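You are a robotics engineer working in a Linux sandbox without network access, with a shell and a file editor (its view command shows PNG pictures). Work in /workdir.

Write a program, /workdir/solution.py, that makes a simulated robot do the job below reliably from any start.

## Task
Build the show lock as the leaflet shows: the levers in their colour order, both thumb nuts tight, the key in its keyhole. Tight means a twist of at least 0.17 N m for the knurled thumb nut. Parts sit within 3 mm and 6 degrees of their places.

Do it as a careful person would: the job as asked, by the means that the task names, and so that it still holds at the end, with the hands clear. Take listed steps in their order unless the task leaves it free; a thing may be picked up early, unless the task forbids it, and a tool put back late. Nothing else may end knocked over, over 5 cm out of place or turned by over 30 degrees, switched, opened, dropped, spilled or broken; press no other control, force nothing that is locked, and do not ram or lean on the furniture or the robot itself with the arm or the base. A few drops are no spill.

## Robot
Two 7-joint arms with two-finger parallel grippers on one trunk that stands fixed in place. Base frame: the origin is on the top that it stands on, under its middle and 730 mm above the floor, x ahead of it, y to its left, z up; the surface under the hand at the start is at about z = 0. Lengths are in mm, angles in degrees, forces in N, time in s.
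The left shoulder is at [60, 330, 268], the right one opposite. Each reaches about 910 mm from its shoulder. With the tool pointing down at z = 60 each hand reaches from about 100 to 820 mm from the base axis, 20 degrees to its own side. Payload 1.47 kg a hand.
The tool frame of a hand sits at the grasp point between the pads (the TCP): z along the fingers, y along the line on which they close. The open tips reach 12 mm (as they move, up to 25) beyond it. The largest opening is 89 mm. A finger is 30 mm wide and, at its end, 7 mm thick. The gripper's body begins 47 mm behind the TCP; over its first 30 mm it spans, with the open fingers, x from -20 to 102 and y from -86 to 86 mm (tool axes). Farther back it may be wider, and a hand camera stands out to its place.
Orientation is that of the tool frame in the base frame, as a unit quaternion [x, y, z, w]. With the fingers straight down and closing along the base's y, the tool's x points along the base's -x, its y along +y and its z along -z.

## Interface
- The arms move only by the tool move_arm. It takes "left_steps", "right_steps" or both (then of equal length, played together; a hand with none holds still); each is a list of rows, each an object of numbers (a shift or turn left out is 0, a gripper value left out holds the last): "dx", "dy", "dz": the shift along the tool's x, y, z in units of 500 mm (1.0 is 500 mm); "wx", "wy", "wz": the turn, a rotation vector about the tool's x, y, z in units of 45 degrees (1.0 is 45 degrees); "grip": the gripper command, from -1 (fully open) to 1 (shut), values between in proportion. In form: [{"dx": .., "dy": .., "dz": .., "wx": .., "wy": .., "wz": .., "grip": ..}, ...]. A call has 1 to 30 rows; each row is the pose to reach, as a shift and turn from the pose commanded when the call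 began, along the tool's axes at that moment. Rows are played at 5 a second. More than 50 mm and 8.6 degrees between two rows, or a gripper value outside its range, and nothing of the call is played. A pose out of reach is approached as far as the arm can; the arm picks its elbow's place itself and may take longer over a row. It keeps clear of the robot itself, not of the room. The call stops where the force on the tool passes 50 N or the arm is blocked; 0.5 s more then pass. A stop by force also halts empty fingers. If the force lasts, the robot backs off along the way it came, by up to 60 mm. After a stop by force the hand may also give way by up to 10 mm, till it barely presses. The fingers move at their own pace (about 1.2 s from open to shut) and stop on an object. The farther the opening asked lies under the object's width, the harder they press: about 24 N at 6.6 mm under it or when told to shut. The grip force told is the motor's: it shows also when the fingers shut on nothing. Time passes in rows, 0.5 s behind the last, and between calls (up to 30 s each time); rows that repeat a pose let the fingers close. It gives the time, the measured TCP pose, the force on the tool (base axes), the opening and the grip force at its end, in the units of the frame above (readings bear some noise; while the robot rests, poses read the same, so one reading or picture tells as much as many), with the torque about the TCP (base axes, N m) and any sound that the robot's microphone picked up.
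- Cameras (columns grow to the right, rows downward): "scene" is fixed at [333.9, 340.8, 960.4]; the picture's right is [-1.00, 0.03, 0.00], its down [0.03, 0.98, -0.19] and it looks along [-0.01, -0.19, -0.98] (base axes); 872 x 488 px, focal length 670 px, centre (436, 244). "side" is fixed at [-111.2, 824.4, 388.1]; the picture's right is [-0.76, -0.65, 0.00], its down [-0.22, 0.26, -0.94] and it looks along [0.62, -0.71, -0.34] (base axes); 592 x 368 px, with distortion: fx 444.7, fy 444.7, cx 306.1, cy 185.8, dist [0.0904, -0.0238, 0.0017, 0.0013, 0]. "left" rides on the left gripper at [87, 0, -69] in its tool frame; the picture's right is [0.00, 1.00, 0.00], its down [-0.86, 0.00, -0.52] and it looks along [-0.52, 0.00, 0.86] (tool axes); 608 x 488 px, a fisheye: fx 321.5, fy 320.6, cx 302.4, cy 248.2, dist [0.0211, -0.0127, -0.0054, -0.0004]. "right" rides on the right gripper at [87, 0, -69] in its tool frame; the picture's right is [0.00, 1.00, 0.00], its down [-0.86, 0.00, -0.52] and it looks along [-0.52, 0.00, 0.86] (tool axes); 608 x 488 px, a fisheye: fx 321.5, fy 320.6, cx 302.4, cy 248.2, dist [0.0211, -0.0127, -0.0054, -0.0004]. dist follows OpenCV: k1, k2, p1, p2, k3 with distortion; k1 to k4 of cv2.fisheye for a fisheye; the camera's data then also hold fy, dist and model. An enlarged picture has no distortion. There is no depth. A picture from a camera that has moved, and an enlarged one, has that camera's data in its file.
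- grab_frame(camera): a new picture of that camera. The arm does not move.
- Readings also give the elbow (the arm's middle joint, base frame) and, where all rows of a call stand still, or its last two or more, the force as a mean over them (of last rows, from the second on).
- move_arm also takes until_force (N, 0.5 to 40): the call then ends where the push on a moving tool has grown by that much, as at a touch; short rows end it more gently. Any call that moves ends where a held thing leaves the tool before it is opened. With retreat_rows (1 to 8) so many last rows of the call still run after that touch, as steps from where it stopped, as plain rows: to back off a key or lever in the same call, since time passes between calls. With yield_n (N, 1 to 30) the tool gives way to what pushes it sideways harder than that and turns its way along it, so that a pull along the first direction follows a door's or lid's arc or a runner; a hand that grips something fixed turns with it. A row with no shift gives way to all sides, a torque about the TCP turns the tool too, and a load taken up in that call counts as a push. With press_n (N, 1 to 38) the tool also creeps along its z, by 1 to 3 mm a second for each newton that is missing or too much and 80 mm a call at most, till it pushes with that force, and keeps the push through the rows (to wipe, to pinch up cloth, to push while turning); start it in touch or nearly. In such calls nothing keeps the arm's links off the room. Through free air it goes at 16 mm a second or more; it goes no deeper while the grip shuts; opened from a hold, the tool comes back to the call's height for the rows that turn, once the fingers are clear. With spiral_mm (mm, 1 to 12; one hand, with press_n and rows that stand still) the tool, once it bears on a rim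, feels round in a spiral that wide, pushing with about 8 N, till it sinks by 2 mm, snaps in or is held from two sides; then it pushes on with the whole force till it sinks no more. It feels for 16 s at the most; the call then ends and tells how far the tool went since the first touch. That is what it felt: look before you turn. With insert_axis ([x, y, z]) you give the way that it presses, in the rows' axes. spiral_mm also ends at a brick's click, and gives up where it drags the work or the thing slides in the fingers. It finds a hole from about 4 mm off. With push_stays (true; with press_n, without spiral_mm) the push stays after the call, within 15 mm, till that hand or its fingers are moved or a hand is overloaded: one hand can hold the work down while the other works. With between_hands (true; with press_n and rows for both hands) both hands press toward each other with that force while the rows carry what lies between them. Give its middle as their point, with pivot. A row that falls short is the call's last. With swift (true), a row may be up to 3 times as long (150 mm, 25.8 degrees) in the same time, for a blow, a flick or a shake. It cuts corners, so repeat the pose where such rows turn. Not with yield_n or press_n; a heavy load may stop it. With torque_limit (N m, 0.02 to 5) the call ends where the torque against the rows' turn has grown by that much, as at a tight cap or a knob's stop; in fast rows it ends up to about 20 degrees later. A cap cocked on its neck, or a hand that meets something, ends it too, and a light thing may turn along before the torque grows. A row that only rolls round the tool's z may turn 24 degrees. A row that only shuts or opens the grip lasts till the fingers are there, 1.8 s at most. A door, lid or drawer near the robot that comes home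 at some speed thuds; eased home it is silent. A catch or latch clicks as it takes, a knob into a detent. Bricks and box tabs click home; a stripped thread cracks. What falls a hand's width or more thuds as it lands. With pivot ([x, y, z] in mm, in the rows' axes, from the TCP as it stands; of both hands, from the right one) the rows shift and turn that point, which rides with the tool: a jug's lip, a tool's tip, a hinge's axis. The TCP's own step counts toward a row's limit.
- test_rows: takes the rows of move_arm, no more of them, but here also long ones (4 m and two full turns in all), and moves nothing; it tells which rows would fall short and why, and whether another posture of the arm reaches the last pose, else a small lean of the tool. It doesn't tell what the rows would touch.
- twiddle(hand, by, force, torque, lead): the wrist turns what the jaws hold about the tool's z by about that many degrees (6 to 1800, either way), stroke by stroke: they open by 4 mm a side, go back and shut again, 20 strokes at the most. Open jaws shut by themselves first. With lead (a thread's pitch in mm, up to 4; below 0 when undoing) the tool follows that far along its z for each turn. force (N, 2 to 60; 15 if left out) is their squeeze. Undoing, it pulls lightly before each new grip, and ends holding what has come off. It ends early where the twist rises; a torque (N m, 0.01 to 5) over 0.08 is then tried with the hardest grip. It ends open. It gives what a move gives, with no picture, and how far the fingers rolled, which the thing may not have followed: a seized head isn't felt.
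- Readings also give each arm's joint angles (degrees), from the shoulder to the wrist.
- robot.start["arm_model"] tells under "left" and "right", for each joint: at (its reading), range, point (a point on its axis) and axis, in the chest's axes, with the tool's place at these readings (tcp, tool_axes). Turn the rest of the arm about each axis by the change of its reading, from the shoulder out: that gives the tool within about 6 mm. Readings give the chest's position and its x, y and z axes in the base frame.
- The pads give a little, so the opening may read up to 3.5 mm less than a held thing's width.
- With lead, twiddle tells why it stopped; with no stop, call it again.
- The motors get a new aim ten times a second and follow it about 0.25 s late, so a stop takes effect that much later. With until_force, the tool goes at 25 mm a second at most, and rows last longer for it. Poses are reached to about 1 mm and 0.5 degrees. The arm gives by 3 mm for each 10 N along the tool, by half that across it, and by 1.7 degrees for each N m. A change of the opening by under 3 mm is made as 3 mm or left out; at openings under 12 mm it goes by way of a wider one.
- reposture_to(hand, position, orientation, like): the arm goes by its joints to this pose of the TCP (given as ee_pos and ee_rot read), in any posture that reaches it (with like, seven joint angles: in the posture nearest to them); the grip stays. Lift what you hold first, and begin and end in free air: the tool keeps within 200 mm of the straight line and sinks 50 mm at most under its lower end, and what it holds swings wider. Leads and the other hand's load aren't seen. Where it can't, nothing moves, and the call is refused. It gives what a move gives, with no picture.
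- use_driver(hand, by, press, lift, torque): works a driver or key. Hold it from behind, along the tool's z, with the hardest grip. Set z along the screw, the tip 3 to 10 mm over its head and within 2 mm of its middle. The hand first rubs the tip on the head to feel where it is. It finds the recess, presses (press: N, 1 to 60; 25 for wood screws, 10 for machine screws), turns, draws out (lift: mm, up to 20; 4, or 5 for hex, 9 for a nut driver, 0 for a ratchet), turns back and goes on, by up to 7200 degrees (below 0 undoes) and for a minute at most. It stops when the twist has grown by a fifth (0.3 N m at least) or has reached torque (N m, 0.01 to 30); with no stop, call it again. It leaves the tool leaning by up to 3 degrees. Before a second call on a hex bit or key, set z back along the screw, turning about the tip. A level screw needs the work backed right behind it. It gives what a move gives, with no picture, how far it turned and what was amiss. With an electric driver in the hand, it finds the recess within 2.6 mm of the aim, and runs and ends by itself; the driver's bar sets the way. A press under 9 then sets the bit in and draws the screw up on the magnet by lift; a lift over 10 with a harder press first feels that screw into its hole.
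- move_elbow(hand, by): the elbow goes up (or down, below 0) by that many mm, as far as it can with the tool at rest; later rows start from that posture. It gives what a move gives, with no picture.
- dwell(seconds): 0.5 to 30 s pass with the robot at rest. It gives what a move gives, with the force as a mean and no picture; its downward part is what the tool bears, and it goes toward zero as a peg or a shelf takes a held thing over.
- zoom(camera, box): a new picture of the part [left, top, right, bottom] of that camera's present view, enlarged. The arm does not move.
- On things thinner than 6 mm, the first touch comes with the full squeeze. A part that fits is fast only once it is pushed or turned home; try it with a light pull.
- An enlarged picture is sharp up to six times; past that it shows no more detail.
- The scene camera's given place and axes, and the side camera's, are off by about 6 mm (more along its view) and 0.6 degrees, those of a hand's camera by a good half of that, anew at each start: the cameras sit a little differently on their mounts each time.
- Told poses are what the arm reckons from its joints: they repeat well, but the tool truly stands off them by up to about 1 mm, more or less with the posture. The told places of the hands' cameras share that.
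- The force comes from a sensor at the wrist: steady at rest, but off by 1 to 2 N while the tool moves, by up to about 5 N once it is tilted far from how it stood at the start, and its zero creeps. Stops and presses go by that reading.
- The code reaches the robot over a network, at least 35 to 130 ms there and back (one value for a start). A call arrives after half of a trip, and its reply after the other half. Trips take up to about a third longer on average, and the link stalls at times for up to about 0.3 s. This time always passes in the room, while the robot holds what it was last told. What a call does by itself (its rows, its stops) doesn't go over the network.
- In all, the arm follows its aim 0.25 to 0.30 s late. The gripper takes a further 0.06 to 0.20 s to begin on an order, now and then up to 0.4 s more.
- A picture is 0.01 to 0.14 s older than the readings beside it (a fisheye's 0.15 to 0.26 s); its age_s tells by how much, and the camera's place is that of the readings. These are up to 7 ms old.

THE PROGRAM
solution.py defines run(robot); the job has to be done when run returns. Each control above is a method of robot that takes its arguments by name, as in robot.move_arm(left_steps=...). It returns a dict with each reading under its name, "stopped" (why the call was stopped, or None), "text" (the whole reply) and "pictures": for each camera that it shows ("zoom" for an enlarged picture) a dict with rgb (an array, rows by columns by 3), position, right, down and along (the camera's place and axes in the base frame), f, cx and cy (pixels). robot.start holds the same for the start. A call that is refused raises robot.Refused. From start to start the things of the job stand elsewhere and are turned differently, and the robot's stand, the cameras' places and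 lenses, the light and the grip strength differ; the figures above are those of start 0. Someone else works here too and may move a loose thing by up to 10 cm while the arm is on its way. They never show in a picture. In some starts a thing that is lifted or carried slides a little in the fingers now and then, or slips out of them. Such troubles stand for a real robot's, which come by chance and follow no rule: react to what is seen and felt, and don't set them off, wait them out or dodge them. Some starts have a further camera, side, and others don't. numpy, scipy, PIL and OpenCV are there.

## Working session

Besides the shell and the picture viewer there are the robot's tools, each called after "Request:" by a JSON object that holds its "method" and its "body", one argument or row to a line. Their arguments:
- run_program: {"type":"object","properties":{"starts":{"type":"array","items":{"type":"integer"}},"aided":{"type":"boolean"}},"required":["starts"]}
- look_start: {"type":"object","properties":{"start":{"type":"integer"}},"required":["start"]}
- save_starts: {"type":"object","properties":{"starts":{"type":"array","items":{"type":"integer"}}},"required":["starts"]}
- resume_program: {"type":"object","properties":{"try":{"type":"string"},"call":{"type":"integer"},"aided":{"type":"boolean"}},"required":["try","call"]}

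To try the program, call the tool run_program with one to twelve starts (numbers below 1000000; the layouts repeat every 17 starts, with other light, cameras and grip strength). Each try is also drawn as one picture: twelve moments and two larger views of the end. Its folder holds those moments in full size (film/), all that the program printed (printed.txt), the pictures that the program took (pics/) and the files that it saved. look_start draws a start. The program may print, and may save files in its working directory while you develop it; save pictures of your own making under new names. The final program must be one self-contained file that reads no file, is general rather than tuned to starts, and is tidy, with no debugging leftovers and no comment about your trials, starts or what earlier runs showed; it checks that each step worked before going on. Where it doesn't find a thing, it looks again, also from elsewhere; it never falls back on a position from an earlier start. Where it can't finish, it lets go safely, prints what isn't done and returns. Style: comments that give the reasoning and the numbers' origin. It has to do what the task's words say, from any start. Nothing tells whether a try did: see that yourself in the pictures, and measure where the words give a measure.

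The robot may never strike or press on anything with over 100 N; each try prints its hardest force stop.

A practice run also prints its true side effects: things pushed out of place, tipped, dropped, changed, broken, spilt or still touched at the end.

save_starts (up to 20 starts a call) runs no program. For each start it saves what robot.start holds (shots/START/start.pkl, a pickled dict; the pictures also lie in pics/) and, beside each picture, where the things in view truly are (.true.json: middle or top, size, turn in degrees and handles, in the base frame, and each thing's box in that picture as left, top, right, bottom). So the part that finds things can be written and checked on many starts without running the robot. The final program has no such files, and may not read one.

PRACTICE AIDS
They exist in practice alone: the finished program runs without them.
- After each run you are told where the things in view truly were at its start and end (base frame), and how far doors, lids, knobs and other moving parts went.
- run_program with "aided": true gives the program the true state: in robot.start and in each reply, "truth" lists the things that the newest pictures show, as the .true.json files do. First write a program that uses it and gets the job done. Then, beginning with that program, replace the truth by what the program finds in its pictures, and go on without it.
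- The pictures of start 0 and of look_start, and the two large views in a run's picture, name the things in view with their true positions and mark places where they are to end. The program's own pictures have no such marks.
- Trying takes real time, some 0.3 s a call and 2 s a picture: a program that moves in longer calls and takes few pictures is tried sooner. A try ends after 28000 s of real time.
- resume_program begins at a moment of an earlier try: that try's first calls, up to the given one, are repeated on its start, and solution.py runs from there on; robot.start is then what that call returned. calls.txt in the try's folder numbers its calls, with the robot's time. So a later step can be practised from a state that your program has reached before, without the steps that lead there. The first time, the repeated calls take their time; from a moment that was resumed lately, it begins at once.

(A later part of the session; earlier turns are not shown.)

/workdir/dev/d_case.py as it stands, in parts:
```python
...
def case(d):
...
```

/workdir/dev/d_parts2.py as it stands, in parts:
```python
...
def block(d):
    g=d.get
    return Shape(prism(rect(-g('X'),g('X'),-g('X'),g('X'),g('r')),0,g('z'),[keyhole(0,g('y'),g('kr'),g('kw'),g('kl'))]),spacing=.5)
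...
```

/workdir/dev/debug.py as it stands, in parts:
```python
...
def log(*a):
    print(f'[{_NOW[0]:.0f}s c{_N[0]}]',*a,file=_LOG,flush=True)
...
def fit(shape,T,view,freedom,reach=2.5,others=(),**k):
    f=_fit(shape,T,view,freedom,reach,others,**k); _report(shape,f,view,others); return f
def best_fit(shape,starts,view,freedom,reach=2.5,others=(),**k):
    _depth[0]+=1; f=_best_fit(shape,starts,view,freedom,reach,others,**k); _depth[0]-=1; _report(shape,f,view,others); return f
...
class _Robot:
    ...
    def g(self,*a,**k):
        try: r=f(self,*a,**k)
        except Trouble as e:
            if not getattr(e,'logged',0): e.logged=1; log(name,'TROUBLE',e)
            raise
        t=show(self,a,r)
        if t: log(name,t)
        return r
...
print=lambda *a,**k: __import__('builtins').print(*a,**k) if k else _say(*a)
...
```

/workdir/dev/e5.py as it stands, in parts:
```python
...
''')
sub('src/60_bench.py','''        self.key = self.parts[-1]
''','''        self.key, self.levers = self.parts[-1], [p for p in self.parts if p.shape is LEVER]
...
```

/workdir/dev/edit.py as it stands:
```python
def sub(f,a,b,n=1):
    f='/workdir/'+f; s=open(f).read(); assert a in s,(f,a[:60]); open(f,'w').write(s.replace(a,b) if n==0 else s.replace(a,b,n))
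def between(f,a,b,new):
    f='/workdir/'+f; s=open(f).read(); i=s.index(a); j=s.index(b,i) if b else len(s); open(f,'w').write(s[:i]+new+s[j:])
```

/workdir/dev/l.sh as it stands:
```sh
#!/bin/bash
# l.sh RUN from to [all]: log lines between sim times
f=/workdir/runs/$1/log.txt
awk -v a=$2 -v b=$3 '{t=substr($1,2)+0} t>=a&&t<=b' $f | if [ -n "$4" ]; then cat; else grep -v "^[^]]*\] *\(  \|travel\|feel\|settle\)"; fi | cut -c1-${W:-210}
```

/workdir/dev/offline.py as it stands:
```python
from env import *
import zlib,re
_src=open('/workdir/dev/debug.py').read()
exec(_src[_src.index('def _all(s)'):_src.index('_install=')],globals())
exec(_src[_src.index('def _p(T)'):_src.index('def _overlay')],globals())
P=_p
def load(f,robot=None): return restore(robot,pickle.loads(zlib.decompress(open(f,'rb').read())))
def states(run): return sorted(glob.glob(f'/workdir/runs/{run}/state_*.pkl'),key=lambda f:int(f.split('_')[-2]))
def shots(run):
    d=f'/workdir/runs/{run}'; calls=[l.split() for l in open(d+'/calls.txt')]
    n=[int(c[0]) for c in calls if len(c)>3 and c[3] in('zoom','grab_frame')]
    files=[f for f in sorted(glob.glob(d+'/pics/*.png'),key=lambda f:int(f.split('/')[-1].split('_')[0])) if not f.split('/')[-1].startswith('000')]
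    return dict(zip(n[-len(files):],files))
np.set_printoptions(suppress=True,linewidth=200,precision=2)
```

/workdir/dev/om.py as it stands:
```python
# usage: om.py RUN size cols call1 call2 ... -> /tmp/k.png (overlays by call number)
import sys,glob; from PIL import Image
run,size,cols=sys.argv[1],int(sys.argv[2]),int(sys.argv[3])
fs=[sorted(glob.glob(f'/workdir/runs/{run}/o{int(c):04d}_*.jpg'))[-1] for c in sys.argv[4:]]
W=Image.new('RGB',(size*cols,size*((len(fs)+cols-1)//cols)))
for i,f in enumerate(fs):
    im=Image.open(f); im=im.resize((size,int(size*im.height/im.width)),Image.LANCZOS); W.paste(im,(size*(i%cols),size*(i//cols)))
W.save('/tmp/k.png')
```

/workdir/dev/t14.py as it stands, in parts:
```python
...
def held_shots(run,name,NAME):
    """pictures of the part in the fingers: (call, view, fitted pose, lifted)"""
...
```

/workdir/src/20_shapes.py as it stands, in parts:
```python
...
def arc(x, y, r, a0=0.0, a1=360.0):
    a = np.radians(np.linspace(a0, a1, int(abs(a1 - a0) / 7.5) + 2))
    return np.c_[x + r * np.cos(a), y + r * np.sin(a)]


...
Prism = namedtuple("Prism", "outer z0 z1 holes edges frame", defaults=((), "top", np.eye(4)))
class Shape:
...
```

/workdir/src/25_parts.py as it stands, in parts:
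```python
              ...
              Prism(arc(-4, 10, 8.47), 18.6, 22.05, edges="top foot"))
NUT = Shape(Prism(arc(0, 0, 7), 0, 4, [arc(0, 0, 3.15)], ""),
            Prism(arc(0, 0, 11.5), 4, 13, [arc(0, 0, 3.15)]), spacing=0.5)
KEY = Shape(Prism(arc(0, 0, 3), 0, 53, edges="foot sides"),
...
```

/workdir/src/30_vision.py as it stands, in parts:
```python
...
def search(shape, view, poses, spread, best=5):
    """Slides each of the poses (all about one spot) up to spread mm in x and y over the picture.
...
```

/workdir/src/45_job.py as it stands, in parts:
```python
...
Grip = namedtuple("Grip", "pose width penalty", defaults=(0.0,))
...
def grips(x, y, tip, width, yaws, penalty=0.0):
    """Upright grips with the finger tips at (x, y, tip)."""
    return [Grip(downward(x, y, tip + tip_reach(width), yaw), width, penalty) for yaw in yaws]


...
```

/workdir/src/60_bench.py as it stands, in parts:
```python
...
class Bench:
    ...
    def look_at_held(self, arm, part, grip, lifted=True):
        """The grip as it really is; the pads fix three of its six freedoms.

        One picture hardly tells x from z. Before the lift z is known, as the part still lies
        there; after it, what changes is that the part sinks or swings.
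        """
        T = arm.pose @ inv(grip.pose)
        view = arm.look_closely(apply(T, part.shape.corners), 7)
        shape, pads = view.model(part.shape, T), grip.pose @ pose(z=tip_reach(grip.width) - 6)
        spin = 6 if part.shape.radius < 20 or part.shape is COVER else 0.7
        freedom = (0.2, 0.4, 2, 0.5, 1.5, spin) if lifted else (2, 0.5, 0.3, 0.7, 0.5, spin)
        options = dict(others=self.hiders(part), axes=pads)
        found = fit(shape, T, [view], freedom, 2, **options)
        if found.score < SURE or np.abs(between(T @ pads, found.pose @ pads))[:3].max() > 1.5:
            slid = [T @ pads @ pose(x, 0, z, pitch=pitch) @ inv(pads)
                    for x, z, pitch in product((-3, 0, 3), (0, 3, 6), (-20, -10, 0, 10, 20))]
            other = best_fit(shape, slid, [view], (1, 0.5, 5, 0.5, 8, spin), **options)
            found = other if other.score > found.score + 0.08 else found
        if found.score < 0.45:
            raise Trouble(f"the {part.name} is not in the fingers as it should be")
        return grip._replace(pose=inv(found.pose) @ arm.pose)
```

View /tmp/k.png

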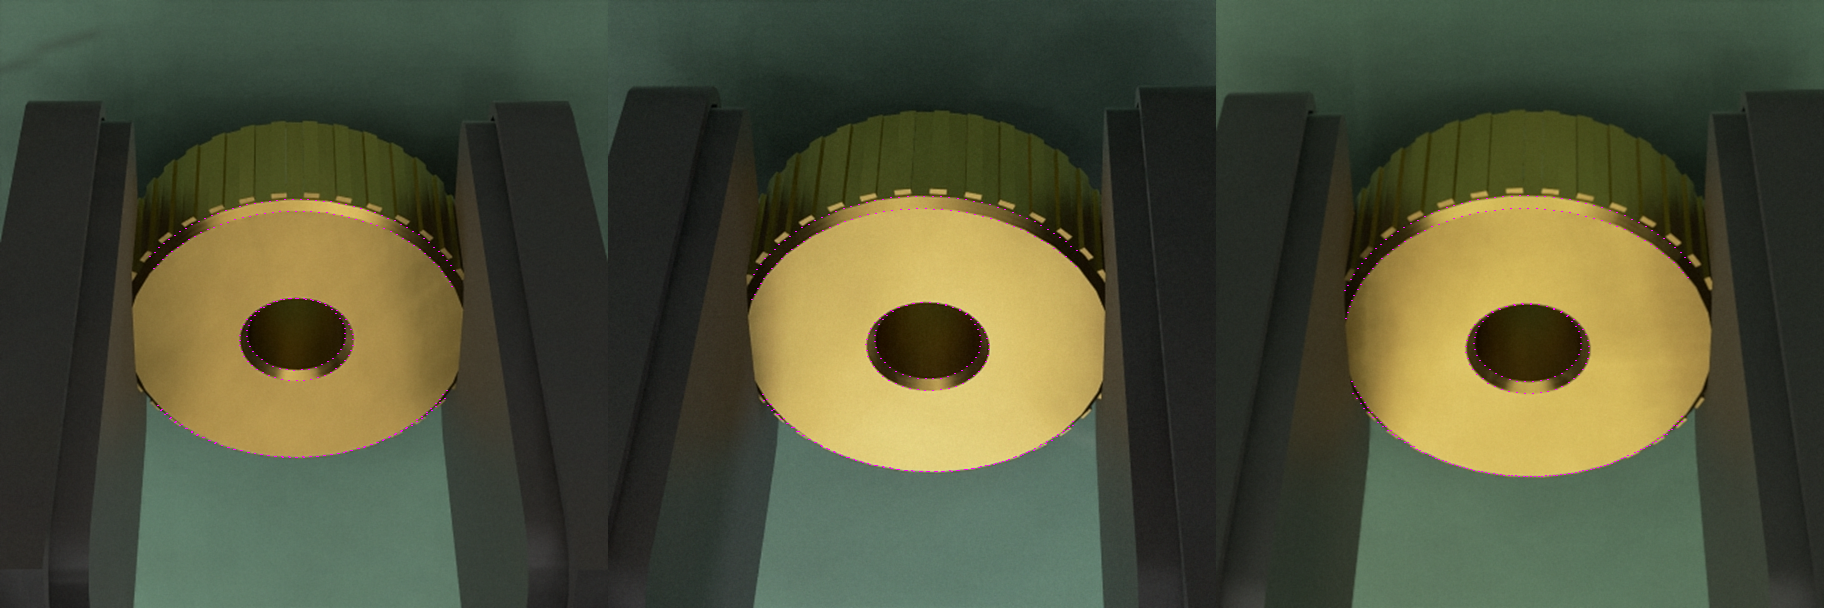

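```bash
cd /workdir/dev && cat edit.py && python3 - <<'EOF'
from edit import *
sub('25_parts','''NUT = Shape(Prism(arc(0, 0, 7), 0, 4, [arc(0, 0, 3.15)], ""),
            Prism(arc(0, 0, 11.5), 4, 13, [arc(0, 0, 3.15)]), spacing=0.5)''','''NUT = Shape(Prism(arc(0, 0, 7), 0, 4, [arc(0, 0, 3.36)], ""),
            Prism(arc(0, 0, 12.04), 4, 12.5, [arc(0, 0, 3.36)]),
            Prism(arc(0, 0, 11.5), 12.5, 13, [arc(0, 0, 3.86)]), spacing=0.5)''')
sub('60_bench','''            slid = [T @ pads @ pose(x, 0, z, pitch=pitch) @ inv(pads)
                    for x, z, pitch in product((-3, 0, 3), (0, 3, 6), (-20, -10, 0, 10, 20))]
            other = best_fit(shape, slid, [view], (1, 0.5, 5, 0.5, 8, spin), **options)
''','''            slides = product((-3, 0, 3), (0, 3, 6) if lifted else (0,), (-20, -10, 0, 10, 20))
            slid = [T @ pads @ pose(x, 0, z, pitch=pitch) @ inv(pads) for x, z, pitch in slides]
            other = best_fit(shape, slid, [view], (1, 0.5, 5 if lifted else 0.3, 0.5, 8, spin),
                             **options)
''')
EOF
cat > t15.py <<'EOF'
from t14 import *
import sys
name,NAME=sys.argv[1],sys.argv[2]
def one(s):
    run=f'018_start{s}'; b=load(states(run)[-1]); part=[p for p in b.parts if p.name.endswith(name)][0]
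    for p in b.parts: p.pose=None
    b.case.pose=None; b.block.pose=None
    out=f'{s}:'; grip=None
    for c,v,U,lifted,tool,gap in held_shots(run,'.*'+name,NAME):
        class A:
            pose=tool
            def look_closely(s,*a): return v
        if not lifted: grip=Grip(inv(U)@tool,part.grips[0].width); out+='\n   '
        try: g=b.look_at_held(A(),part,grip,lifted)
        except Trouble: out+=f' c{c} TROUBLE'; continue
        T=tool@inv(g.pose); sc=fit(part.shape,T,[v],[.01]*6,.5).score
        d=between(g.pose,grip.pose); out+=f' c{c}[{d[0]:.1f} {d[2]:.1f} p{d[4]:.1f} s{sc:.2f}]'; grip=g
    return out
from multiprocessing import Pool
with Pool(4) as p: print('\n'.join(p.map(one,(3,6,8,9,11,12,13,14,15,16))))
EOF
nproc; python3 t15.py nut NUT
```

```text
def sub(f,a,b,n=1):
    f='/workdir/'+f; s=open(f).read(); assert a in s,(f,a[:60]); open(f,'w').write(s.replace(a,b) if n==0 else s.replace(a,b,n))
def between(f,a,b,new):
    f='/workdir/'+f; s=open(f).read(); i=s.index(a); j=s.index(b,i) if b else len(s); open(f,'w').write(s[:i]+new+s[j:])
2
3:
    c511[0.0 0.0 p0.0 s0.89] c515[1.0 0.4 p-2.7 s0.82] c520[0.2 -0.0 p-0.6 s0.85]
    c545[-0.1 0.0 p0.0 s0.89] c549[1.0 0.4 p-2.8 s0.87] c554[0.2 -0.1 p-0.6 s0.88]
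6:
    c574[-0.0 0.0 p0.0 s0.90] c578[1.0 0.4 p-2.8 s0.89] c583[0.2 -0.1 p-0.5 s0.86]
    c606[0.0 0.0 p0.0 s0.87] c610[0.9 0.3 p-2.6 s0.87] c615[0.2 -0.1 p-0.5 s0.89]
8:
    c586[-0.0 0.0 p-0.1 s0.86]
    c610[0.0 0.0 p0.0 s0.90] c614[1.0 0.4 p-2.7 s0.83] c619[0.2 -0.1 p-0.6 s0.86]
    c648[0.0 0.0 p-0.0 s0.89] c653[1.0 0.4 p-2.7 s0.84] c658[0.2 -0.0 p-0.4 s0.87]
9:
    c616[0.0 -0.0 p-0.1 s0.87] c620[1.0 0.4 p-2.7 s0.73] c625[0.3 -0.0 p-0.8 s0.87]
    c655[0.0 -0.0 p-0.1 s0.88] c659[0.1 -0.0 p-0.2 s0.88] c664[1.0 0.4 p-2.8 s0.84]
11:
    c480[0.0 0.0 p-0.0 s0.88] c484[1.0 0.3 p-2.7 s0.81] c489[0.2 0.0 p-0.4 s0.87] c496[0.9 -0.2 p-2.5 s0.84] c506[0.7 -0.2 p-2.0 s0.86] c514[0.8 -0.2 p-2.1 s0.85]
    c534[-0.0 0.0 p0.0 s0.89] c538[1.0 0.3 p-2.7 s0.84] c543[0.2 -0.0 p-0.4 s0.87]
    c568[-0.1 0.0 p0.1 s0.85] c572[1.0 0.3 p-2.7 s0.90] c577[0.2 -0.0 p-0.5 s0.91]
12:
    c903[0.1 0.0 p-0.0 s0.89] c907[1.1 0.3 p-2.9 s0.86] c912[0.2 -0.0 p-0.5 s0.91]
    c936[-0.0 0.0 p0.1 s0.89] c940[1.0 0.4 p-2.6 s0.83] c945[0.2 -0.0 p-0.4 s0.87]
13:
    c553[-0.1 0.0 p0.0 s0.89] c557[1.0 0.3 p-2.7 s0.85] c562[0.2 -0.0 p-0.4 s0.86]
    c585[-0.1 0.0 p0.0 s0.88] c589[1.0 0.3 p-2.7 s0.79] c594[0.2 0.0 p-0.4 s0.85]
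14:
    c750[-0.1 0.1 p0.0 s0.87]
    c815[-0.1 0.0 p0.0 s0.85] c819[1.0 0.4 p-2.7 s0.83] c824[0.2 -0.1 p-0.6 s0.86]
    c856[-0.0 -0.0 p-0.1 s0.87] c860[1.1 0.3 p-3.0 s0.85] c865[0.2 -0.0 p-0.5 s0.87]
15:
    c563[0.1 0.0 p-0.1 s0.90] c567[1.0 0.4 p-2.7 s0.81] c572[0.2 -0.0 p-0.5 s0.84] c581[1.3 -0.6 p-3.8 s0.86]
    c615[-0.1 0.0 p0.0 s0.87] c619[0.0 -0.0 p-0.0 s0.84] c624[-0.0 0.0 p0.0 s0.84] c631[-0.0 -0.0 p0.0 s0.85] c638[-0.0 -0.1 p0.0 s0.86] c645[0.0 -0.1 p-0.1 s0.86] c652[-0.0 -0.1 p0.0 s0.87] c660[-0.0 -0.1 p0.1 s0.89]
    c690[0.0 0.0 p0.0 s0.87] c694[-0.0 0.0 p0.1 s0.87] c699[0.0 -0.0 p-0.1 s0.87]
16:
    c671[0.0 0.0 p0.0 s0.89] c675[1.0 0.5 p-2.8 s0.80] c680[0.2 0.0 p-0.5 s0.88]
    c705[0.0 -0.0 p0.0 s0.89] c709[1.0 0.4 p-2.8 s0.82] c714[0.2 0.0 p-0.4 s0.87]Traceback (most recent call last):
  File "<stdin>", line 2, in <module>
  File "/workdir/dev/edit.py", line 2, in sub
    f='/workdir/'+f; s=open(f).read(); assert a in s,(f,a[:60]); open(f,'w').write(s.replace(a,b) if n==0 else s.replace(a,b,n))
                       ~~~~^^^
FileNotFoundError: [Errno 2] No such file or directory: '/workdir/25_parts'
```

```bash
cd /workdir/dev && python3 - <<'EOF'
from edit import *
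sub('src/25_parts.py','''NUT = Shape(Prism(arc(0, 0, 7), 0, 4, [arc(0, 0, 3.15)], ""),
            Prism(arc(0, 0, 11.5), 4, 13, [arc(0, 0, 3.15)]), spacing=0.5)''','''NUT = Shape(Prism(arc(0, 0, 7), 0, 4, [arc(0, 0, 3.36)], ""),
            Prism(arc(0, 0, 12.04), 4, 12.5, [arc(0, 0, 3.36)]),
            Prism(arc(0, 0, 11.5), 12.5, 13, [arc(0, 0, 3.86)]), spacing=0.5)''')
sub('src/60_bench.py','''            slid = [T @ pads @ pose(x, 0, z, pitch=pitch) @ inv(pads)
                    for x, z, pitch in product((-3, 0, 3), (0, 3, 6), (-20, -10, 0, 10, 20))]
            other = best_fit(shape, slid, [view], (1, 0.5, 5, 0.5, 8, spin), **options)
''','''            slides = product((-3, 0, 3), (0, 3, 6) if lifted else (0,), (-20, -10, 0, 10, 20))
            slid = [T @ pads @ pose(x, 0, z, pitch=pitch) @ inv(pads) for x, z, pitch in slides]
            other = best_fit(shape, slid, [view], (1, 0.5, 5 if lifted else 0.3, 0.5, 8, spin),
                             **options)
''')
EOF
python3 t15.py nut NUT
```

```text
multiprocessing.pool.RemoteTraceback: 
"""
Traceback (most recent call last):
  File "/workdir/dev/t15.py", line 14, in one
    try: g=b.look_at_held(A(),part,grip,lifted)
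           ~~~~~~~~~~~~~~^^^^^^^^^^^^^^^^^^^^^^
  File "/workdir/src/60_bench.py", line 315, in look_at_held
    shape, pads = view.model(part.shape, T), grip.pose @ pose(z=tip_reach(grip.width) - 6)
                  ~~~~~~~~~~^^^^^^^^^^^^^^^
  File "/workdir/src/30_vision.py", line 62, in model
    return shape if unit(apply(inv(T), self.eye) - shape.centre)[2] > 0.55 else shape.whole
                                                                                ^^^^^^^^^^^
  File "/workdir/src/20_shapes.py", line 113, in whole
    return Shape(*(p._replace(edges="top foot under sides") for p in self.prisms),
  File "/workdir/src/20_shapes.py", line 69, in __init__
    self._sample_edges()
    ~~~~~~~~~~~~~~~~~~^^
  File "/workdir/src/20_shapes.py", line 80, in _sample_edges
    rows.append(side_edges(p.outer, p.z0, p.z1, self.spacing))
                ~~~~~~~~~~^^^^^^^^^^^^^^^^^^^^^^^^^^^^^^^^^^^
  File "/workdir/src/20_shapes.py", line 51, in side_edges
    return np.vstack([np.c_[at_height(line, z), rest] for z in np.arange(z0 + 0.5, z1, spacing)])
           ~~~~~~~~~^^^^^^^^^^^^^^^^^^^^^^^^^^^^^^^^^^^^^^^^^^^^^^^^^^^^^^^^^^^^^^^^^^^^^^^^^^^^^
ValueError: need at least one array to concatenate
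"""

The above exception was the direct cause of the following exception:

Traceback (most recent call last):
  File "/workdir/dev/t15.py", line 20, in <module>
    with Pool(4) as p: print('\n'.join(p.map(one,(3,6,8,9,11,12,13,14,15,16))))
                                       ~~~~~^^^^^^^^^^^^^^^^^^^^^^^^^^^^^^^^^
ValueError: need at least one array to concatenate
```

```bash
cd /workdir/dev && python3 - <<'EOF'
from edit import *
sub('src/20_shapes.py','np.arange(z0 + 0.5, z1, spacing)','np.arange(z0 + 0.4, z1, spacing)')
EOF
python3 t15.py nut NUT
```

```text
3:
    c511[0.1 0.0 p0.0 s0.98] c515[0.0 0.0 p0.0 s0.96] c520[-0.0 0.0 p0.0 s0.99]
    c545[-0.1 -0.0 p0.0 s0.98] c549[0.0 -0.0 p0.0 s0.98] c554[0.0 -0.1 p-0.1 s0.97]
6:
    c574[0.0 -0.0 p-0.0 s0.98] c578[-0.0 0.0 p0.1 s0.97] c583[0.0 -0.0 p-0.0 s0.98]
    c606[-0.0 0.0 p0.1 s0.97] c610[-0.0 0.0 p0.1 s0.97] c615[0.0 -0.0 p-0.1 s0.98]
8:
    c586[-0.8 0.2 p0.8 s0.74]
    c610[-0.0 0.1 p0.1 s0.98] c614[-0.0 0.0 p0.0 s0.98] c619[0.0 -0.0 p-0.0 s0.98]
    c648[0.1 -0.0 p-0.1 s0.99] c653[0.0 0.0 p-0.0 s0.98] c658[-0.0 0.0 p0.0 s0.98]
9:
    c616[0.1 -0.1 p-0.2 s0.97] c620[0.0 -0.0 p-0.1 s0.97] c625[-0.0 0.0 p0.1 s0.97]
    c655[0.1 -0.1 p-0.2 s0.98] c659[0.1 -0.0 p-0.2 s0.97] c664[-0.0 -0.0 p0.0 s0.99]
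11:
    c480[0.1 -0.0 p-0.1 s0.98] c484[0.0 -0.0 p-0.0 s0.99] c489[-0.0 0.0 p0.1 s0.97] c496[0.9 -0.2 p-2.6 s0.96] c506[0.6 -0.1 p-1.8 s0.97] c514[0.7 -0.1 p-1.9 s0.96]
    c534[0.0 -0.0 p-0.0 s0.96] c538[0.0 -0.0 p-0.0 s0.98] c543[-0.0 0.0 p0.1 s0.98]
    c568[-0.1 0.0 p0.1 s0.97] c572[0.0 -0.1 p-0.1 s0.98] c577[0.0 -0.0 p0.0 s0.98]
12:
    c903[0.1 -0.0 p-0.1 s0.96] c907[0.0 -0.0 p-0.0 s0.97] c912[-0.0 0.0 p0.1 s0.98]
    c936[-0.1 0.1 p0.2 s0.99] c940[-0.0 0.1 p0.0 s0.98] c945[-0.0 0.0 p0.1 s0.98]
13:
    c553[-0.1 0.0 p0.1 s0.98] c557[0.0 -0.0 p-0.0 s0.98] c562[-0.0 0.0 p0.0 s0.98]
    c585[-0.1 0.0 p0.0 s0.99] c589[0.0 -0.0 p-0.1 s0.98] c594[-0.0 0.0 p0.1 s0.97]
14:
    c750[-0.9 0.1 p1.0 s0.76]
    c815[-0.1 0.0 p0.1 s0.97] c819[-0.0 0.0 p0.1 s0.98] c824[0.0 -0.0 p-0.0 s0.98]
    c856[0.1 -0.1 p-0.2 s0.97] c860[0.0 -0.0 p-0.1 s0.98] c865[-0.0 0.0 p0.1 s0.97]
15:
    c563[0.1 0.0 p-0.1 s0.98] c567[-0.0 0.0 p-0.1 s0.99] c572[-0.0 0.0 p0.0 s0.98] c581[2.7 -0.1 p-7.6 s0.99]
    c615[-0.1 -0.0 p0.0 s0.97] c619[0.0 -0.0 p-0.1 s0.97] c624[-0.0 0.0 p0.0 s0.98] c631[-0.0 -0.1 p0.1 s0.98] c638[-0.0 -0.1 p0.0 s0.98] c645[0.0 -0.1 p-0.1 s0.98] c652[-0.0 -0.1 p0.0 s0.98] c660[-0.0 -0.1 p0.0 s0.99]
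    c690[0.1 -0.1 p-0.1 s0.97] c694[0.0 0.0 p-0.0 s0.99] c699[0.0 -0.1 p-0.1 s0.99]
16:
    c671[0.2 -0.1 p-0.1 s0.99] c675[0.0 -0.0 p-0.0 s0.96] c680[-0.0 0.0 p0.1 s0.98]
    c705[0.2 -0.1 p-0.1 s1.00] c709[0.0 -0.0 p-0.0 s0.97] c714[-0.0 0.0 p0.1 s0.98]
```

```bash
cd /workdir/dev; for p in "collar COLLAR" "follower FOLLOWER" "sleeve SLEEVE"; do echo "== $p"; python3 t15.py $p | tr -d '\n' | sed 's/ \+/ /g; s/\([0-9]\+:\)/\n\1/g; s/c[0-9]*\[/[/g' | cut -c1-220; echo; done
```

```text
== collar COLLAR

3: [-0.1 0.1 p-0.0 s0.99] [0.0 0.1 p-0.2 s0.96] [-0.0 -0.0 p-0.1 s0.98]
6: [-0.1 0.1 p0.0 s0.95] [0.0 0.1 p-0.2 s0.95] [-0.0 0.0 p-0.0 s1.00]
8: [0.0 0.0 p-0.1 s0.98] [-0.0 0.1 p-0.1 s0.99] [-0.0 0.1 p-0.1 s0.94] [0.0 -0.0 p-0.1 s0.99]
9: [0.0 0.0 p-0.1 s0.96] [0.1 0.1 p-0.3 s0.92] [0.0 0.0 p-0.2 s0.96]
11: [-0.0 0.0 p-0.1 s0.98] [0.1 0.1 p-0.3 s0.95] [0.1 0.0 p-0.3 s0.98]
12: [0.0 0.0 p-0.1 s0.99] [0.0 0.1 p-0.2 s0.91] [0.1 0.0 p-0.2 s1.00]
13: [-0.0 0.1 p-0.0 s0.98] [0.0 0.1 p-0.2 s0.97] [0.0 0.0 p-0.2 s1.00]
14: [0.0 0.0 p-0.1 s0.97] [0.1 0.1 p-0.2 s0.91] [0.0 -0.0 p-0.1 s0.99]
15: [-0.0 0.1 p-0.0 s0.94] [0.1 0.1 p-0.4 s0.94] [0.0 0.0 p-0.1 s1.00]
16: [0.0 0.0 p-0.1 s0.98] [0.1 0.0 p-0.5 s0.97] [0.0 0.0 p-0.2 s1.00]

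== follower FOLLOWER

3: [0.3 0.1 p-0.3 s0.86] [-0.1 -0.1 p0.2 s0.95] [-0.0 -0.1 p0.3 s0.88]
6: [-0.2 -0.1 p0.2 s0.95] [-0.1 -0.1 p0.3 s0.94] [0.3 0.1 p-0.7 s0.85]
8: [-0.0 -0.0 p0.1 s0.93] [-0.0 -0.1 p0.2 s0.94] [0.0 0.0 p-0.0 s0.83]
9: [-0.1 -0.2 p0.2 s0.98] [0.0 -0.1 p0.1 s0.96] [0.1 -0.1 p-0.1 s0.92]
11: [-0.0 -0.0 p0.1 s0.88] [-0.0 -0.1 p0.3 s0.93] [0.1 -0.1 p0.1 s0.88]
12: [0.1 0.1 p-0.1 s0.84] c453 TROUBLE c480 TROUBLE [0.1 -0.1 p0.0 s0.87] [0.1 -0.1 p0.0 s0.93] [0.1 -0.1 p0.0 s0.94]
13: [0.2 0.1 p-0.2 s0.91] [0.0 -0.1 p-0.0 s0.89] [0.0 -0.0 p0.0 s0.87]
14: [-0.1 -0.0 p0.2 s0.94] [-0.0 -0.1 p0.2 s0.89] [0.2 0.1 p-0.7 s0.82]
15: [0.1 -0.2 p0.1 s0.94] [0.1 -0.1 p0.1 s0.95] [0.1 -0.1 p-0.1 s0.94]
16: [-0.0 -0.2 p0.2 s0.90] [0.0 -0.0 p-0.0 s0.91] [0.0 -0.1 p0.1 s0.87]

== sleeve SLEEVE

3: [0.1 0.0 p-0.2 s0.95] [-0.1 -0.0 p0.1 s0.99] [0.0 -0.0 p-0.1 s0.97]
6: [-0.0 0.1 p-0.1 s0.95] [-0.5 -0.3 p1.5 s0.99] [-0.0 -0.1 p0.1 s0.99]
8: [-0.1 0.0 p0.1 s0.96] [-0.0 0.0 p0.0 s0.97] [-0.2 -0.3 p0.7 s0.82]
9: [-0.2 -0.1 p0.5 s0.98] [-0.2 -0.1 p0.4 s0.99] [-0.2 -0.1 p0.7 s0.96] [0.0 -0.1 p0.1 s0.99]
11: [-0.1 0.0 p0.1 s0.90] [-0.5 -0.1 p1.4 s0.97] [0.1 -0.2 p-0.1 s0.78]
12: [-0.1 -0.0 p0.3 s0.94] [0.1 0.2 p-0.3 s0.96] [-0.1 -0.1 p0.1 s0.77]
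13: [-0.0 0.0 p-0.0 s0.97] [0.0 0.0 p-0.1 s0.95] [-0.1 0.0 p0.1 s0.80]
14: [-0.0 -0.0 p0.1 s0.94] [-0.5 -0.3 p1.4 s0.98] [-0.0 -0.1 p0.1 s0.97]
15: [-0.1 0.0 p-0.0 s0.95] [-0.5 -0.3 p1.3 s0.97] [-0.0 -0.0 p0.1 s0.99]
16: [-0.0 0.1 p-0.1 s0.98] [-0.4 -0.4 p1.3 s0.98] [-0.0 -0.1 p0.1 s0.98]
```

```bash
cd /workdir && echo "--- 3"; W=170 dev/l.sh 018_start3 1090 1400 all | grep -v "test:\|travel\|settle" | sed 's/TOUCH.*got//' | head -42
```

```text
--- 3
[1110s c560]    twiddle {'hand': 'left', 'by': 1800, 'force': 15, 'torque': 0.25, 'lead': 1.0} | fingers rolled: 133.0 strokes: 3 stopped: the twist at the wrist rose to 
[1114s c563]   fit CASE 0.97 (220.4,152.2,0.0 y-7.8 l0.0)
[1114s c564]   fit NUT 0.95 (272.5,165.0,51.6 y-47.8 l0.2)
[1114s c564] inspect >>> nut [0.9 0.2] [ -0.1   0.3   0.8   0.2  -0.  -40. ]
[1120s c568]   fit BLOCK 0.99 (477.3,363.3,0.5 y-108.7 l0.1)
[1120s c568]   fit KEY 0.80 (481.4,362.5,6.3 y-108.0 l2.0)
[1120s c568] find key (481.2,362.0,6.5 y-108.7 l2.1)
[1126s c571]    reposture_to {'hand': 'left', 'position': [457.91753407889934, 371.5278034334875, 330.0], 'like': [-5.987961964985943, -20.0, 0.0, 120.0, 0.0, 75.0, -90.0
[1126s c573] plan === key (481.2,362.0,6.5 y-108.7 l2.1) left cost 1.7 gap 14.0 pick [  5. 420.  88. -23.   0.   2.  -0.] place [-52. 259. 105. 134.]
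[1133s c577]   fit BLOCK 1.00 (477.8,363.9,0.6 y-108.7 l0.1)
[1133s c577]   fit KEY 0.95 (481.8,362.5,6.5 y-108.6 l2.4)
[1138s c580] feel left -0.02 off [ 0.18  0.05 -0.02  0.27 -0.16 -0.05] F [1.4, 0.2, -0.6]
[1140s c583]   fit KEY 1.00 (481.8,362.6,6.6 y-108.7 l2.1)
[1140s c583] look_at_held key change [ 0.07  0.14 -0.02  0.18 -0.02  0.  ] gap 4.0
[1150s c587]   fit KEY 0.98 (217.3,124.5,100.5 y-8.3 l0.9)
[1150s c587] look_at_held key change [ 0.22 -0.19 -0.41  0.28 -0.69  0.  ] gap 4.0
[1150s c588]   fit CASE 0.97 (220.2,152.7,0.0 y-8.0 l0.0)
[1153s c590] feel left -0.35 off [ 0.28  0.47 -0.36  0.03 -0.31  0.07] F [1.6, 0.0, -0.9]
[1154s c592]   fit KEY 0.99 (218.3,125.1,54.5 y-7.9 l0.3)
[1154s c592] look_at_held key change [ 0.05  0.17 -0.05 -0.13 -0.17  0.  ] gap 4.0
[1154s c593]   fit CASE 0.85 (220.3,152.7,-0.0 y-7.8 l0.0)
[1160s c595]    move_arm {'until_force': 4} | stopped in row 18 (left hand):  [219.7, 124.6, 105.5] F [1.4, 0.3, -0.2] M [0.0, 0.2
[1160s c595] feel left 2.56 off [-0.04 -0.72  2.56  0.   -0.   -0.  ] F [1.4, 0.3, -0.2]
[1161s c596]    move_arm {'until_force': 4} | stopped in row 2 (left hand):  [219.7, 124.5, 105.5] F [1.1, 0.4, 0.0] M [-0.03, 0.2
[1161s c596] feel left 2.56 off [ 0.06 -0.03  2.56  0.   -0.   -0.  ] F [1.1, 0.4, 0.0]
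[1167s c600]   fit CASE 0.93 (220.4,153.2,0.0 y-7.7 l0.0)
[1167s c601]   fit KEY 0.59 (220.0,125.8,22.7 y-8.3 l1.7)
[1167s c601]   fit KEY 0.81 (218.3,116.7,22.7 y-8.0 l3.2)
[1172s c605]   fit CASE 0.99 (220.3,153.0,0.0 y-7.8 l0.1)
[1172s c606]   fit KEY 0.51 (218.2,125.8,22.6 y-10.0 l0.6)
[1172s c606]   fit KEY 0.86 (218.3,121.3,22.6 y-8.6 l1.3)
[1172s c606] inspect >>> key [4.8 1.5] [ 0.3 -4.2 -0.1  1.  -0.8 -0.8]
[1172s c606] install TROUBLE the key is not to be seen in its place
[1172s c606] PRINT Another attempt is needed: the key is not to be seen in its place.
[1174s c607] recover done
[1180s c611]   fit BLOCK 1.00 (477.0,364.6,0.4 y-108.5 l0.1)
[1180s c611]   fit KEY 0.17 (480.7,362.7,6.4 y-110.7 l2.4)
[1185s c615]   fit BLOCK 1.00 (477.4,364.3,0.7 y-108.5 l0.1)
[1185s c615]   fit KEY 0.00 (481.2,363.0,6.7 y-108.5 l2.0)
[1190s c619]   fit BLOCK 1.00 (477.8,364.4,0.7 y-108.5 l0.1)
[1190s c619]   fit KEY 0.30 (481.7,362.8,6.8 y-107.6 l2.7)
[1190s c620]   fit BLOCK 1.00 (477.8,364.3,0.8 y-108.5 l0.1)
```

```bash
cd /workdir && echo "--- 16"; W=190 dev/l.sh 018_start16 215 400 all | grep -v "test:\|travel\|settle\|fit CASE\|move_arm" | head -44
```

```text
--- 16
[217s c141]   fit BOLT 0.94 (221.9,137.4,-1.1 y108.2 l0.4)
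[222s c144] feel left 0.09 off [ 0.17  0.01  0.09 -0.08 -0.1  -0.15] F [0.3, 0.1, -0.1]
[230s c151]   fit BOLT 0.94 (222.1,137.5,-1.1 y107.6 l0.2)
[230s c151] look_at_held bolt change [-0.79  0.15  0.2   0.21  0.3   0.57] gap 38.0
[244s c156]   fit BOLT 0.91 (349.8,154.5,112.7 y-91.0 l0.7)
[244s c156] look_at_held bolt change [ 0.06 -0.37  0.74  0.5   0.55  0.48] gap 38.0
[248s c159] feel left 0.32 off [ 0.02 -0.4   0.3  -0.02  0.02  0.23] F [0.2, 0.0, -1.4]
[249s c161]   fit BOLT 0.97 (349.8,152.5,50.2 y-90.4 l0.2)
[249s c161] look_at_held bolt change [ 0.14 -0.07 -0.05 -0.05 -0.18 -0.16] gap 38.0
[252s c164] feel left 22.79 off [ 0.57 -0.81 22.77 -0.   -0.   -0.  ] F [-0.4, 0.0, -0.4]
[253s c165] feel left 22.59 off [ 0.56 -0.4  22.58 -0.   -0.   -0.  ] F [-0.6, 0.1, -0.2]
[255s c168]   fit BOLT 0.97 (349.2,152.9,49.3 y-90.6 l0.4)
[255s c168] look_at_held bolt change [ 0.16  0.11 -0.12 -0.02 -0.35 -0.01] gap 38.0
[260s c172] feel left 22.71 off [ 0.47 -0.61 22.7  -0.   -0.   -0.  ] F [-0.6, -0.1, -0.3]
[260s c173] feel left 22.61 off [ 0.46 -0.41 22.6  -0.   -0.   -0.  ] F [-0.4, -0.1, 0.0]
[263s c176]   fit BOLT 0.96 (349.9,152.8,49.6 y-90.4 l0.3)
[263s c176] look_at_held bolt change [ 0.11  0.19 -0.48 -0.12 -0.19 -0.17] gap 38.0
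[268s c181] feel left 24.28 off [-0.21 -0.84 24.27 -0.23 -0.    0.12] F [0.3, 0.2, 0.3]
[270s c182] feel left 24.18 off [ 0.54 -0.29 24.17 -0.12 -0.11 -0.11] F [0.1, 0.6, 0.2]
[272s c185]   fit BOLT 0.96 (351.0,152.3,49.2 y-90.9 l0.4)
[272s c185] look_at_held bolt change [ 0.11 -0.16  0.32  0.01 -0.08 -0.03] gap 38.0
[275s c188] feel left 22.20 off [-0.23 -0.71 22.19 -0.    0.    0.  ] F [0.0, 0.1, 0.2]
[276s c189] feel left 22.20 off [ 0.37  0.09 22.2  -0.    0.    0.  ] F [0.8, -0.1, -1.3]
[279s c192]   fit BOLT 0.95 (348.3,152.8,49.7 y-90.6 l0.3)
[279s c192] look_at_held bolt change [ 0.18 -0.1  -0.15  0.15 -0.13  0.09] gap 38.0
[284s c197] feel left 23.19 off [ 0.08 -0.62 23.18 -0.    0.    0.  ] F [-0.4, 0.1, -0.2]
[286s c198] feel left 22.99 off [ 0.42 -0.22 22.98 -0.    0.11  0.  ] F [-0.4, 0.1, 0.0]
[288s c201]   fit BOLT 0.96 (349.2,151.7,49.8 y-90.5 l0.2)
[288s c201] look_at_held bolt change [ 0.06  0.11 -0.21 -0.06  0.05 -0.03] gap 38.0
[292s c205] feel left 22.55 off [ 0.42 -0.51 22.54 -0.    0.11  0.  ] F [-0.6, -0.5, -0.6]
[294s c206] feel left 22.55 off [ 0.27 -0.32 22.55  0.   -0.11 -0.  ] F [-0.2, -0.3, 0.0]
[295s c207] install TROUBLE the bolt does not go in
[295s c207] PRINT Another attempt is needed: the bolt does not go in.
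[300s c210] free_place (200.1,120.0,0.5 y-150.8 l1.1)(200.1,120.0,0.3 y-150.8 l0.9)
[310s c213] feel left 0.39 off [-0.59 -0.04  0.38  0.3  -0.17  0.25] F [0.4, -0.2, -1.3]
[314s c215] recover done
[329s c219]    reposture_to {'hand': 'left', 'position': [289.43057454041843, 657.5608177155966, 330.0], 'like': [-165.0, -20.0, 110.0, 120.0, 0.0, 75.0, 5.203214159354388], 'orientation': [
[362s c240] calibrate right fix [ 1.82  2.17  2.06 -0.11  0.11  0.25] case (347.4,174.1,0.0 y-90.8 l0.1)
[362s c242] plan === bolt (200.1,120.0,0.3 y-150.8 l0.9) right cost 4.8 gap 47.4 pick [ 76. 445.  31.  43.  -1.   0.   0.] place [ 57. 531.  54. 122.]
[377s c247]   fit BOLT 0.91 (199.6,119.3,-0.8 y-149.7 l0.5)
[382s c250] feel left -0.74 off [ 0.34  0.7  -0.74  0.21  0.15  0.22] F [0.0, 0.4, 0.0]
[389s c256] install TROUBLE the fingers do not hold the bolt as they should
[389s c256] PRINT Another attempt is needed: the fingers do not hold the bolt as they should.
[396s c259] recover done
```

```bash
cd /workdir && cat > dev/ins.py <<'EOF'
import sys,re,glob
# per part: z of the hover fit, number of insertion attempts (settle calls between in-hand looks)
for run in sys.argv[1:]:
    out=run+': '; L=open(f'/workdir/runs/{run}/log.txt').read().split('\n'); cur=None
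    for l in L:
        m=re.search(r'plan === (\w+).*?(left|right) cost',l)
        if m:
            if cur: out+=f" {cur['n']}{cur['a']}({cur['z']}|{cur['k']-2})"
            cur=dict(n=m[1][:3],a=m[2][0].upper(),z=None,k=0)
        if cur:
            m=re.search(r'  fit (\w+) [\d.]+ \([-\d.]+,[-\d.]+,([-\d.]+)',l)
            if m and cur['z'] is None: cur['z']=m[2]
            if '] look_at_held' in l: cur['k']+=1
    print(out)
EOF
python3 dev/ins.py 018_start{3,6,8,9,11,12,13,14,15,16} 015_start{0,2,4,5,10}; grep -h "] calibrate" runs/018_start16/log.txt; python3 dev/om.py 018_start3 500 2 601 606
```

```text
018_start3:  latL(-0.1|1) bolR(-0.9|1) sleR(-0.4|1) folR(0.3|1) redL(18.5|1) bluL(18.4|1) golL(18.4|1) greL(18.5|1) purL(18.4|1) colL(17.9|1) covL(17.2|1) nutL(0.1|1) nutL(0.0|1) keyL(0.6|1)
018_start6:  latR(-0.4|-1) latR(-0.4|1) bolL(-0.7|-1) bolL(-0.9|2) sleL(-0.2|1) folL(0.2|1) redL(18.2|1) bluL(18.1|1) golL(18.1|1) greL(18.2|1) purL(18.0|1) colL(18.0|1) covL(13.7|1) nutL(0.0|1) nutL(-0.0|1)
018_start8:  latL(-0.3|1) bolL(-0.8|1) sleL(-0.3|-2) sleR(-0.3|-2) sleL(-0.2|1) folL(0.3|1) redL(18.4|1) bluL(18.4|1) golL(18.1|1) greL(18.3|1) purL(18.2|1) colL(17.9|-1) colL(18.1|1) covL(7.8|1) nutR(0.4|-1) nutR(0.2|1) nutL(0.2|1)
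018_start9:  latL(-0.1|-1) latL(-0.2|1) bolL(-1.4|-1) bolL(-0.9|4) sleL(-0.3|-1) sleL(-0.1|1) folL(0.4|1) redL(18.2|1) bluL(18.2|1) golL(18.5|1) greL(18.3|1) purL(18.4|1) colL(18.0|1) covL(16.2|1) nutR(0.2|1) nutL(0.1|1)
018_start11:  latL(0.6|1) bolL(-0.9|1) sleL(-0.4|-2) sleL(-0.4|-2) sleL(-0.2|1) folL(0.3|1) redL(18.2|1) bluL(18.6|1) golL(18.5|1) greL(18.4|1) purL(18.3|1) colL(18.0|1) covL(17.5|1) nutL(0.0|4) nutL(0.0|1) nutL(0.1|1)
018_start12:  latL(-0.3|-1) latR(-0.5|1) bolR(-0.7|0) bolR(-0.7|1) sleR(-0.4|1) folR(0.1|-1) folR(9.3|-1) folR(11.9|-1) folR(0.1|1) redL(18.3|1) bluL(18.5|1) golL(18.2|1) greL(18.1|1) purL(18.1|1) colL(17.9|1) covL(14.9|-2) covL(17.6|1) nutL(0.1|1) nutL(0.2|1)
018_start13:  latL(-0.4|1) bolL(-0.4|-1) bolR(-0.7|1) sleR(-0.3|1) folR(0.3|1) redL(18.5|1) bluL(18.5|1) golL(18.6|1) greL(18.5|1) purL(18.5|1) colL(17.9|1) covL(18.0|1) nutL(0.1|1) nutL(-0.0|1)
018_start14:  latL(-0.2|1) bolL(-0.9|1) sleL(-0.2|1) folL(0.3|1) redL(18.4|1) bluL(18.2|1) golL(18.4|1) greL(18.5|1) purL(18.5|1) colL(18.0|1) covL(12.7|1) nutL(0.2|-1) nutL(0.1|-2) nutL(0.1|-2) nutR(0.2|1) nutL(0.1|1)
018_start15:  latL(-0.4|1) bolL(-0.9|1) sleL(-0.2|-2) sleL(-0.2|-2) sleL(-0.1|1) folL(0.3|1) redL(18.2|1) bluL(18.3|1) golL(18.5|1) greL(18.4|1) purL(18.4|1) colL(17.9|1) covL(16.6|1) nutR(0.2|2) nutL(0.1|6) nutL(0.1|1)
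018_start16:  latL(-0.4|1) bolL(-1.1|6) bolR(-0.8|-2) bolR(-0.8|-2) bolR(-0.6|1) sleR(-0.3|1) folR(0.2|1) redL(18.1|2) redR(0.1|1) bluR(18.3|1) golR(18.4|1) greL(18.3|1) purL(18.4|1) colL(17.8|1) covL(14.2|1) nutL(0.0|1) nutL(0.2|1)
015_start0:  latL(-0.2|-1) latL(-0.1|1) bolL(-1.0|1) sleL(-0.4|1) folL(0.3|1) redL(18.4|1) bluL(18.2|1) golL(18.3|1) greL(18.5|1) purL(18.2|1) colL(17.9|1) covL(18.0|1) nutR(0.2|1) nutL(0.2|1)
015_start2:  latL(-0.1|-2) latR(-0.1|-2) latL(-0.4|1) bolL(-0.8|1) sleL(-0.2|1) folR(0.4|1) redL(18.4|1) bluL(18.6|1) golL(18.5|1) greL(18.2|1) purL(18.4|1) colL(17.9|1) covL(13.5|1) nutL(0.0|1) nutL(0.0|1)
015_start4:  latL(-0.3|1) bolL(-1.1|-1) bolL(-0.2|1) sleL(-0.4|4) folL(0.2|1) redL(18.1|1) bluL(18.5|1) golL(18.2|1) greL(18.2|1) purL(18.3|1) colL(17.9|1) covL(17.5|1) nutL(0.0|1) nutL(0.2|1)
015_start5:  latL(-0.4|-1) latR(-0.1|1) bolL(-1.0|1) sleL(-0.3|1) folL(0.2|1) redL(18.3|1) bluL(18.3|1) golL(18.4|1) greL(18.2|1) purL(18.1|1) colL(17.9|1) covL(-0.5|4) nutR(None|-2) nutR(0.2|1) nutL(0.2|1)
015_start10:  latL(-0.3|1) bolR(-0.6|1) sleR(-0.3|1) folR(0.3|2) folR(0.3|1) redR(18.3|1) bluR(18.5|1) golR(18.4|1) greR(18.2|1) purR(18.2|1) colR(17.8|1) covR(17.7|1) nutR(0.2|1) nutR(0.2|1)
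[49s c31] calibrate left fix [ 1.08 -0.51  0.67 -0.34  0.01  0.17] case (347.7,174.3,0.0 y-90.8 l0.0)
[362s c240] calibrate right fix [ 1.82  2.17  2.06 -0.11  0.11  0.25] case (347.4,174.1,0.0 y-90.8 l0.1)
```

View /tmp/k.png

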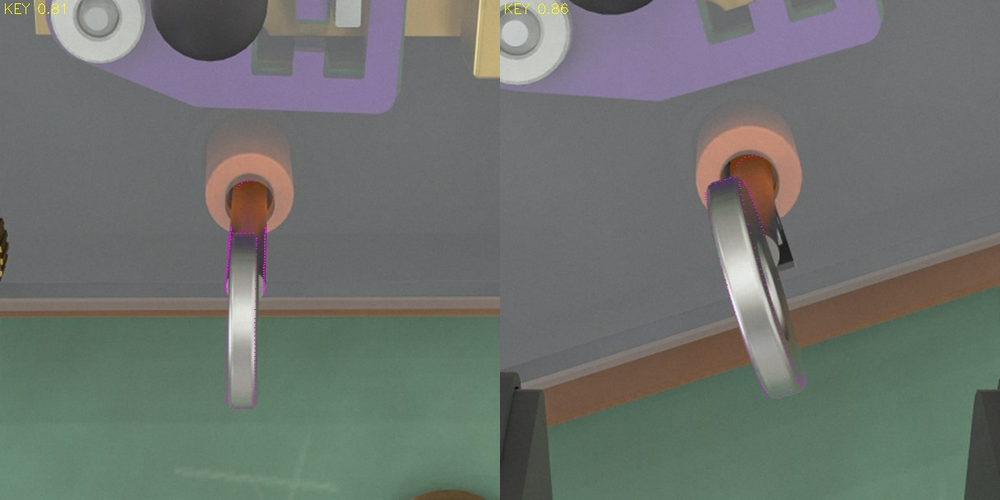

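```bash
cd /workdir && ls runs/018_start3 | grep -v "^o\|state" ; grep -h "inspect >>> key" runs/018_start*/log.txt runs/015_start*/log.txt | cut -c1-120; W=170 dev/l.sh 018_start3 1191 1400 all | grep -v "test:\|travel\|settle" | head -20; tail -c 1500 runs/018_start3/printed.txt
```

```text
calls.txt
film
film.png
log.txt
pics
printed.txt
solution.py
[1153s c628] inspect >>> key [0.6 1.5] [-0.4  0.  -0.1  0.3 -0.3  1.5]
[1600s c996] inspect >>> key [0.6 2.3] [ 0.3  0.2  0.2  0.6 -1.1 -2. ]
[1275s c646] inspect >>> key [0.2 0.3] [ 0.2  0.1 -0.   0.1 -0.  -0.2]
[1330s c907] inspect >>> key [0.5 2.4] [ 0.4  0.7  0.1  1.6 -0.   1.8]
[1460s c744] inspect >>> key [0.3 0.9] [-0.1  0.1  0.2  0.4  0.3  0.8]
[1421s c761] inspect >>> key [0.3 1.5] [ 0.5  0.3  0.1  0.4 -0.3 -1.4]
[1172s c606] inspect >>> key [4.8 1.5] [ 0.3 -4.2 -0.1  1.  -0.8 -0.8]
[1237s c657] inspect >>> key [0.8 1.6] [ 0.6 -0.3 -0.2  0.   0.2 -1.6]
[1229s c662] inspect >>> key [0.9 1.1] [ 0.3  0.1  0.   0.4  0.8 -0.6]
[1406s c709] inspect >>> key [0.4 1.9] [-1.1  0.4  0.2  1.   1.5  0.4]
[1294s c711] inspect >>> key [0.4 2.3] [ 0.6  0.2  0.1  0.2 -0.3 -2.3]
[1127s c570] inspect >>> key [0.5 1. ] [ 0.4  0.3  0.2  1.  -0.1 -0.3]
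[1246s c643] inspect >>> key [0.6 1.8] [ 0.4 -0.5 -0.2 -1.1  0.2  1.4]
[1223s c598] inspect >>> key [0.7 2.7] [-0.3  0.5  0.2  1.1  1.3  2.1]
[1136s c575] inspect >>> key [0.8 2.6] [-0.9  0.4  0.1  1.   0.3 -2.4]
[1218s c620] inspect >>> key [0.4 2.8] [-0.2 -0.6 -0.  -1.5  0.3  2.4]
[1196s c625]   fit KEY 0.78 (218.1,121.5,17.4 y-8.0 l1.7)
[1201s c629]   fit KEYw 0.83 (220.0,126.1,23.5 y-6.9 l5.6)
[1201s c629] confirm key True (220.0,126.1,23.5 y-6.9 l5.6)
[1201s c629] find key (220.0,126.1,23.5 y-6.9 l5.6)
[1201s c631] plan === key (220.0,126.1,23.5 y-6.9 l5.6) left cost 1.4 gap 14.0 pick [-53. 263. 105. -43.   2.  -5.   0.] place [-52. 259. 105. -46.]
[1209s c635]   fit KEY 0.79 (220.1,126.0,23.5 y-8.6 l5.6)
[1214s c638] feel left 0.25 off [-0.18  0.14  0.25  0.21  0.39 -0.14] F [1.2, 0.2, -0.6]
[1217s c641]   fit KEY 0.92 (220.3,126.6,23.5 y-8.6 l5.6)
[1217s c641] look_at_held key change [-0.54 -0.13 -0.01 -0.04 -0.04  0.  ] gap 4.0
[1223s c645]   fit KEY 0.98 (218.6,125.1,99.2 y-7.9 l0.1)
[1223s c645] look_at_held key change [-0.08  0.04  0.06 -0.09  0.25 -0.  ] gap 4.0
[1223s c646]   fit CASE 0.84 (221.0,153.1,0.0 y-7.8 l0.0)
[1226s c648] feel left -0.47 off [-0.31  0.07 -0.47 -0.03  0.05 -0.05] F [1.2, 0.0, -0.8]
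[1227s c650]   fit KEY 0.93 (219.4,125.1,54.6 y-7.9 l0.2)
[1227s c650] look_at_held key change [-0.03 -0.1  -0.11 -0.04  0.08  0.  ] gap 4.0
[1227s c651]   fit CASE 0.90 (220.8,152.6,-0.0 y-7.9 l0.0)
[1232s c652]    move_arm {'until_force': 4} | stopped in row 18 (left hand): TOUCH line, as far along as the tool got [219.9, 124.7, 105.3] F [1.0, 0.2, -0.3] M [0.04, 0.
[1232s c652] feel left 2.04 off [-0.04  0.41  2.04  0.01  0.16 -0.  ] F [1.0, 0.2, -0.3]
[1237s c656]   fit CASE 0.92 (220.6,151.7,0.0 y-7.8 l0.0)
[1237s c657]   fit KEY 0.71 (219.4,123.8,22.6 y-9.4 l0.2)
[236s c151] Another attempt is needed: the right camera could not be calibrated on the case.
[1172s c606] Another attempt is needed: the key is not to be seen in its place.
[1237s c657] The lock is built.
[1251s c662] real 2866 s, cpu 55
```

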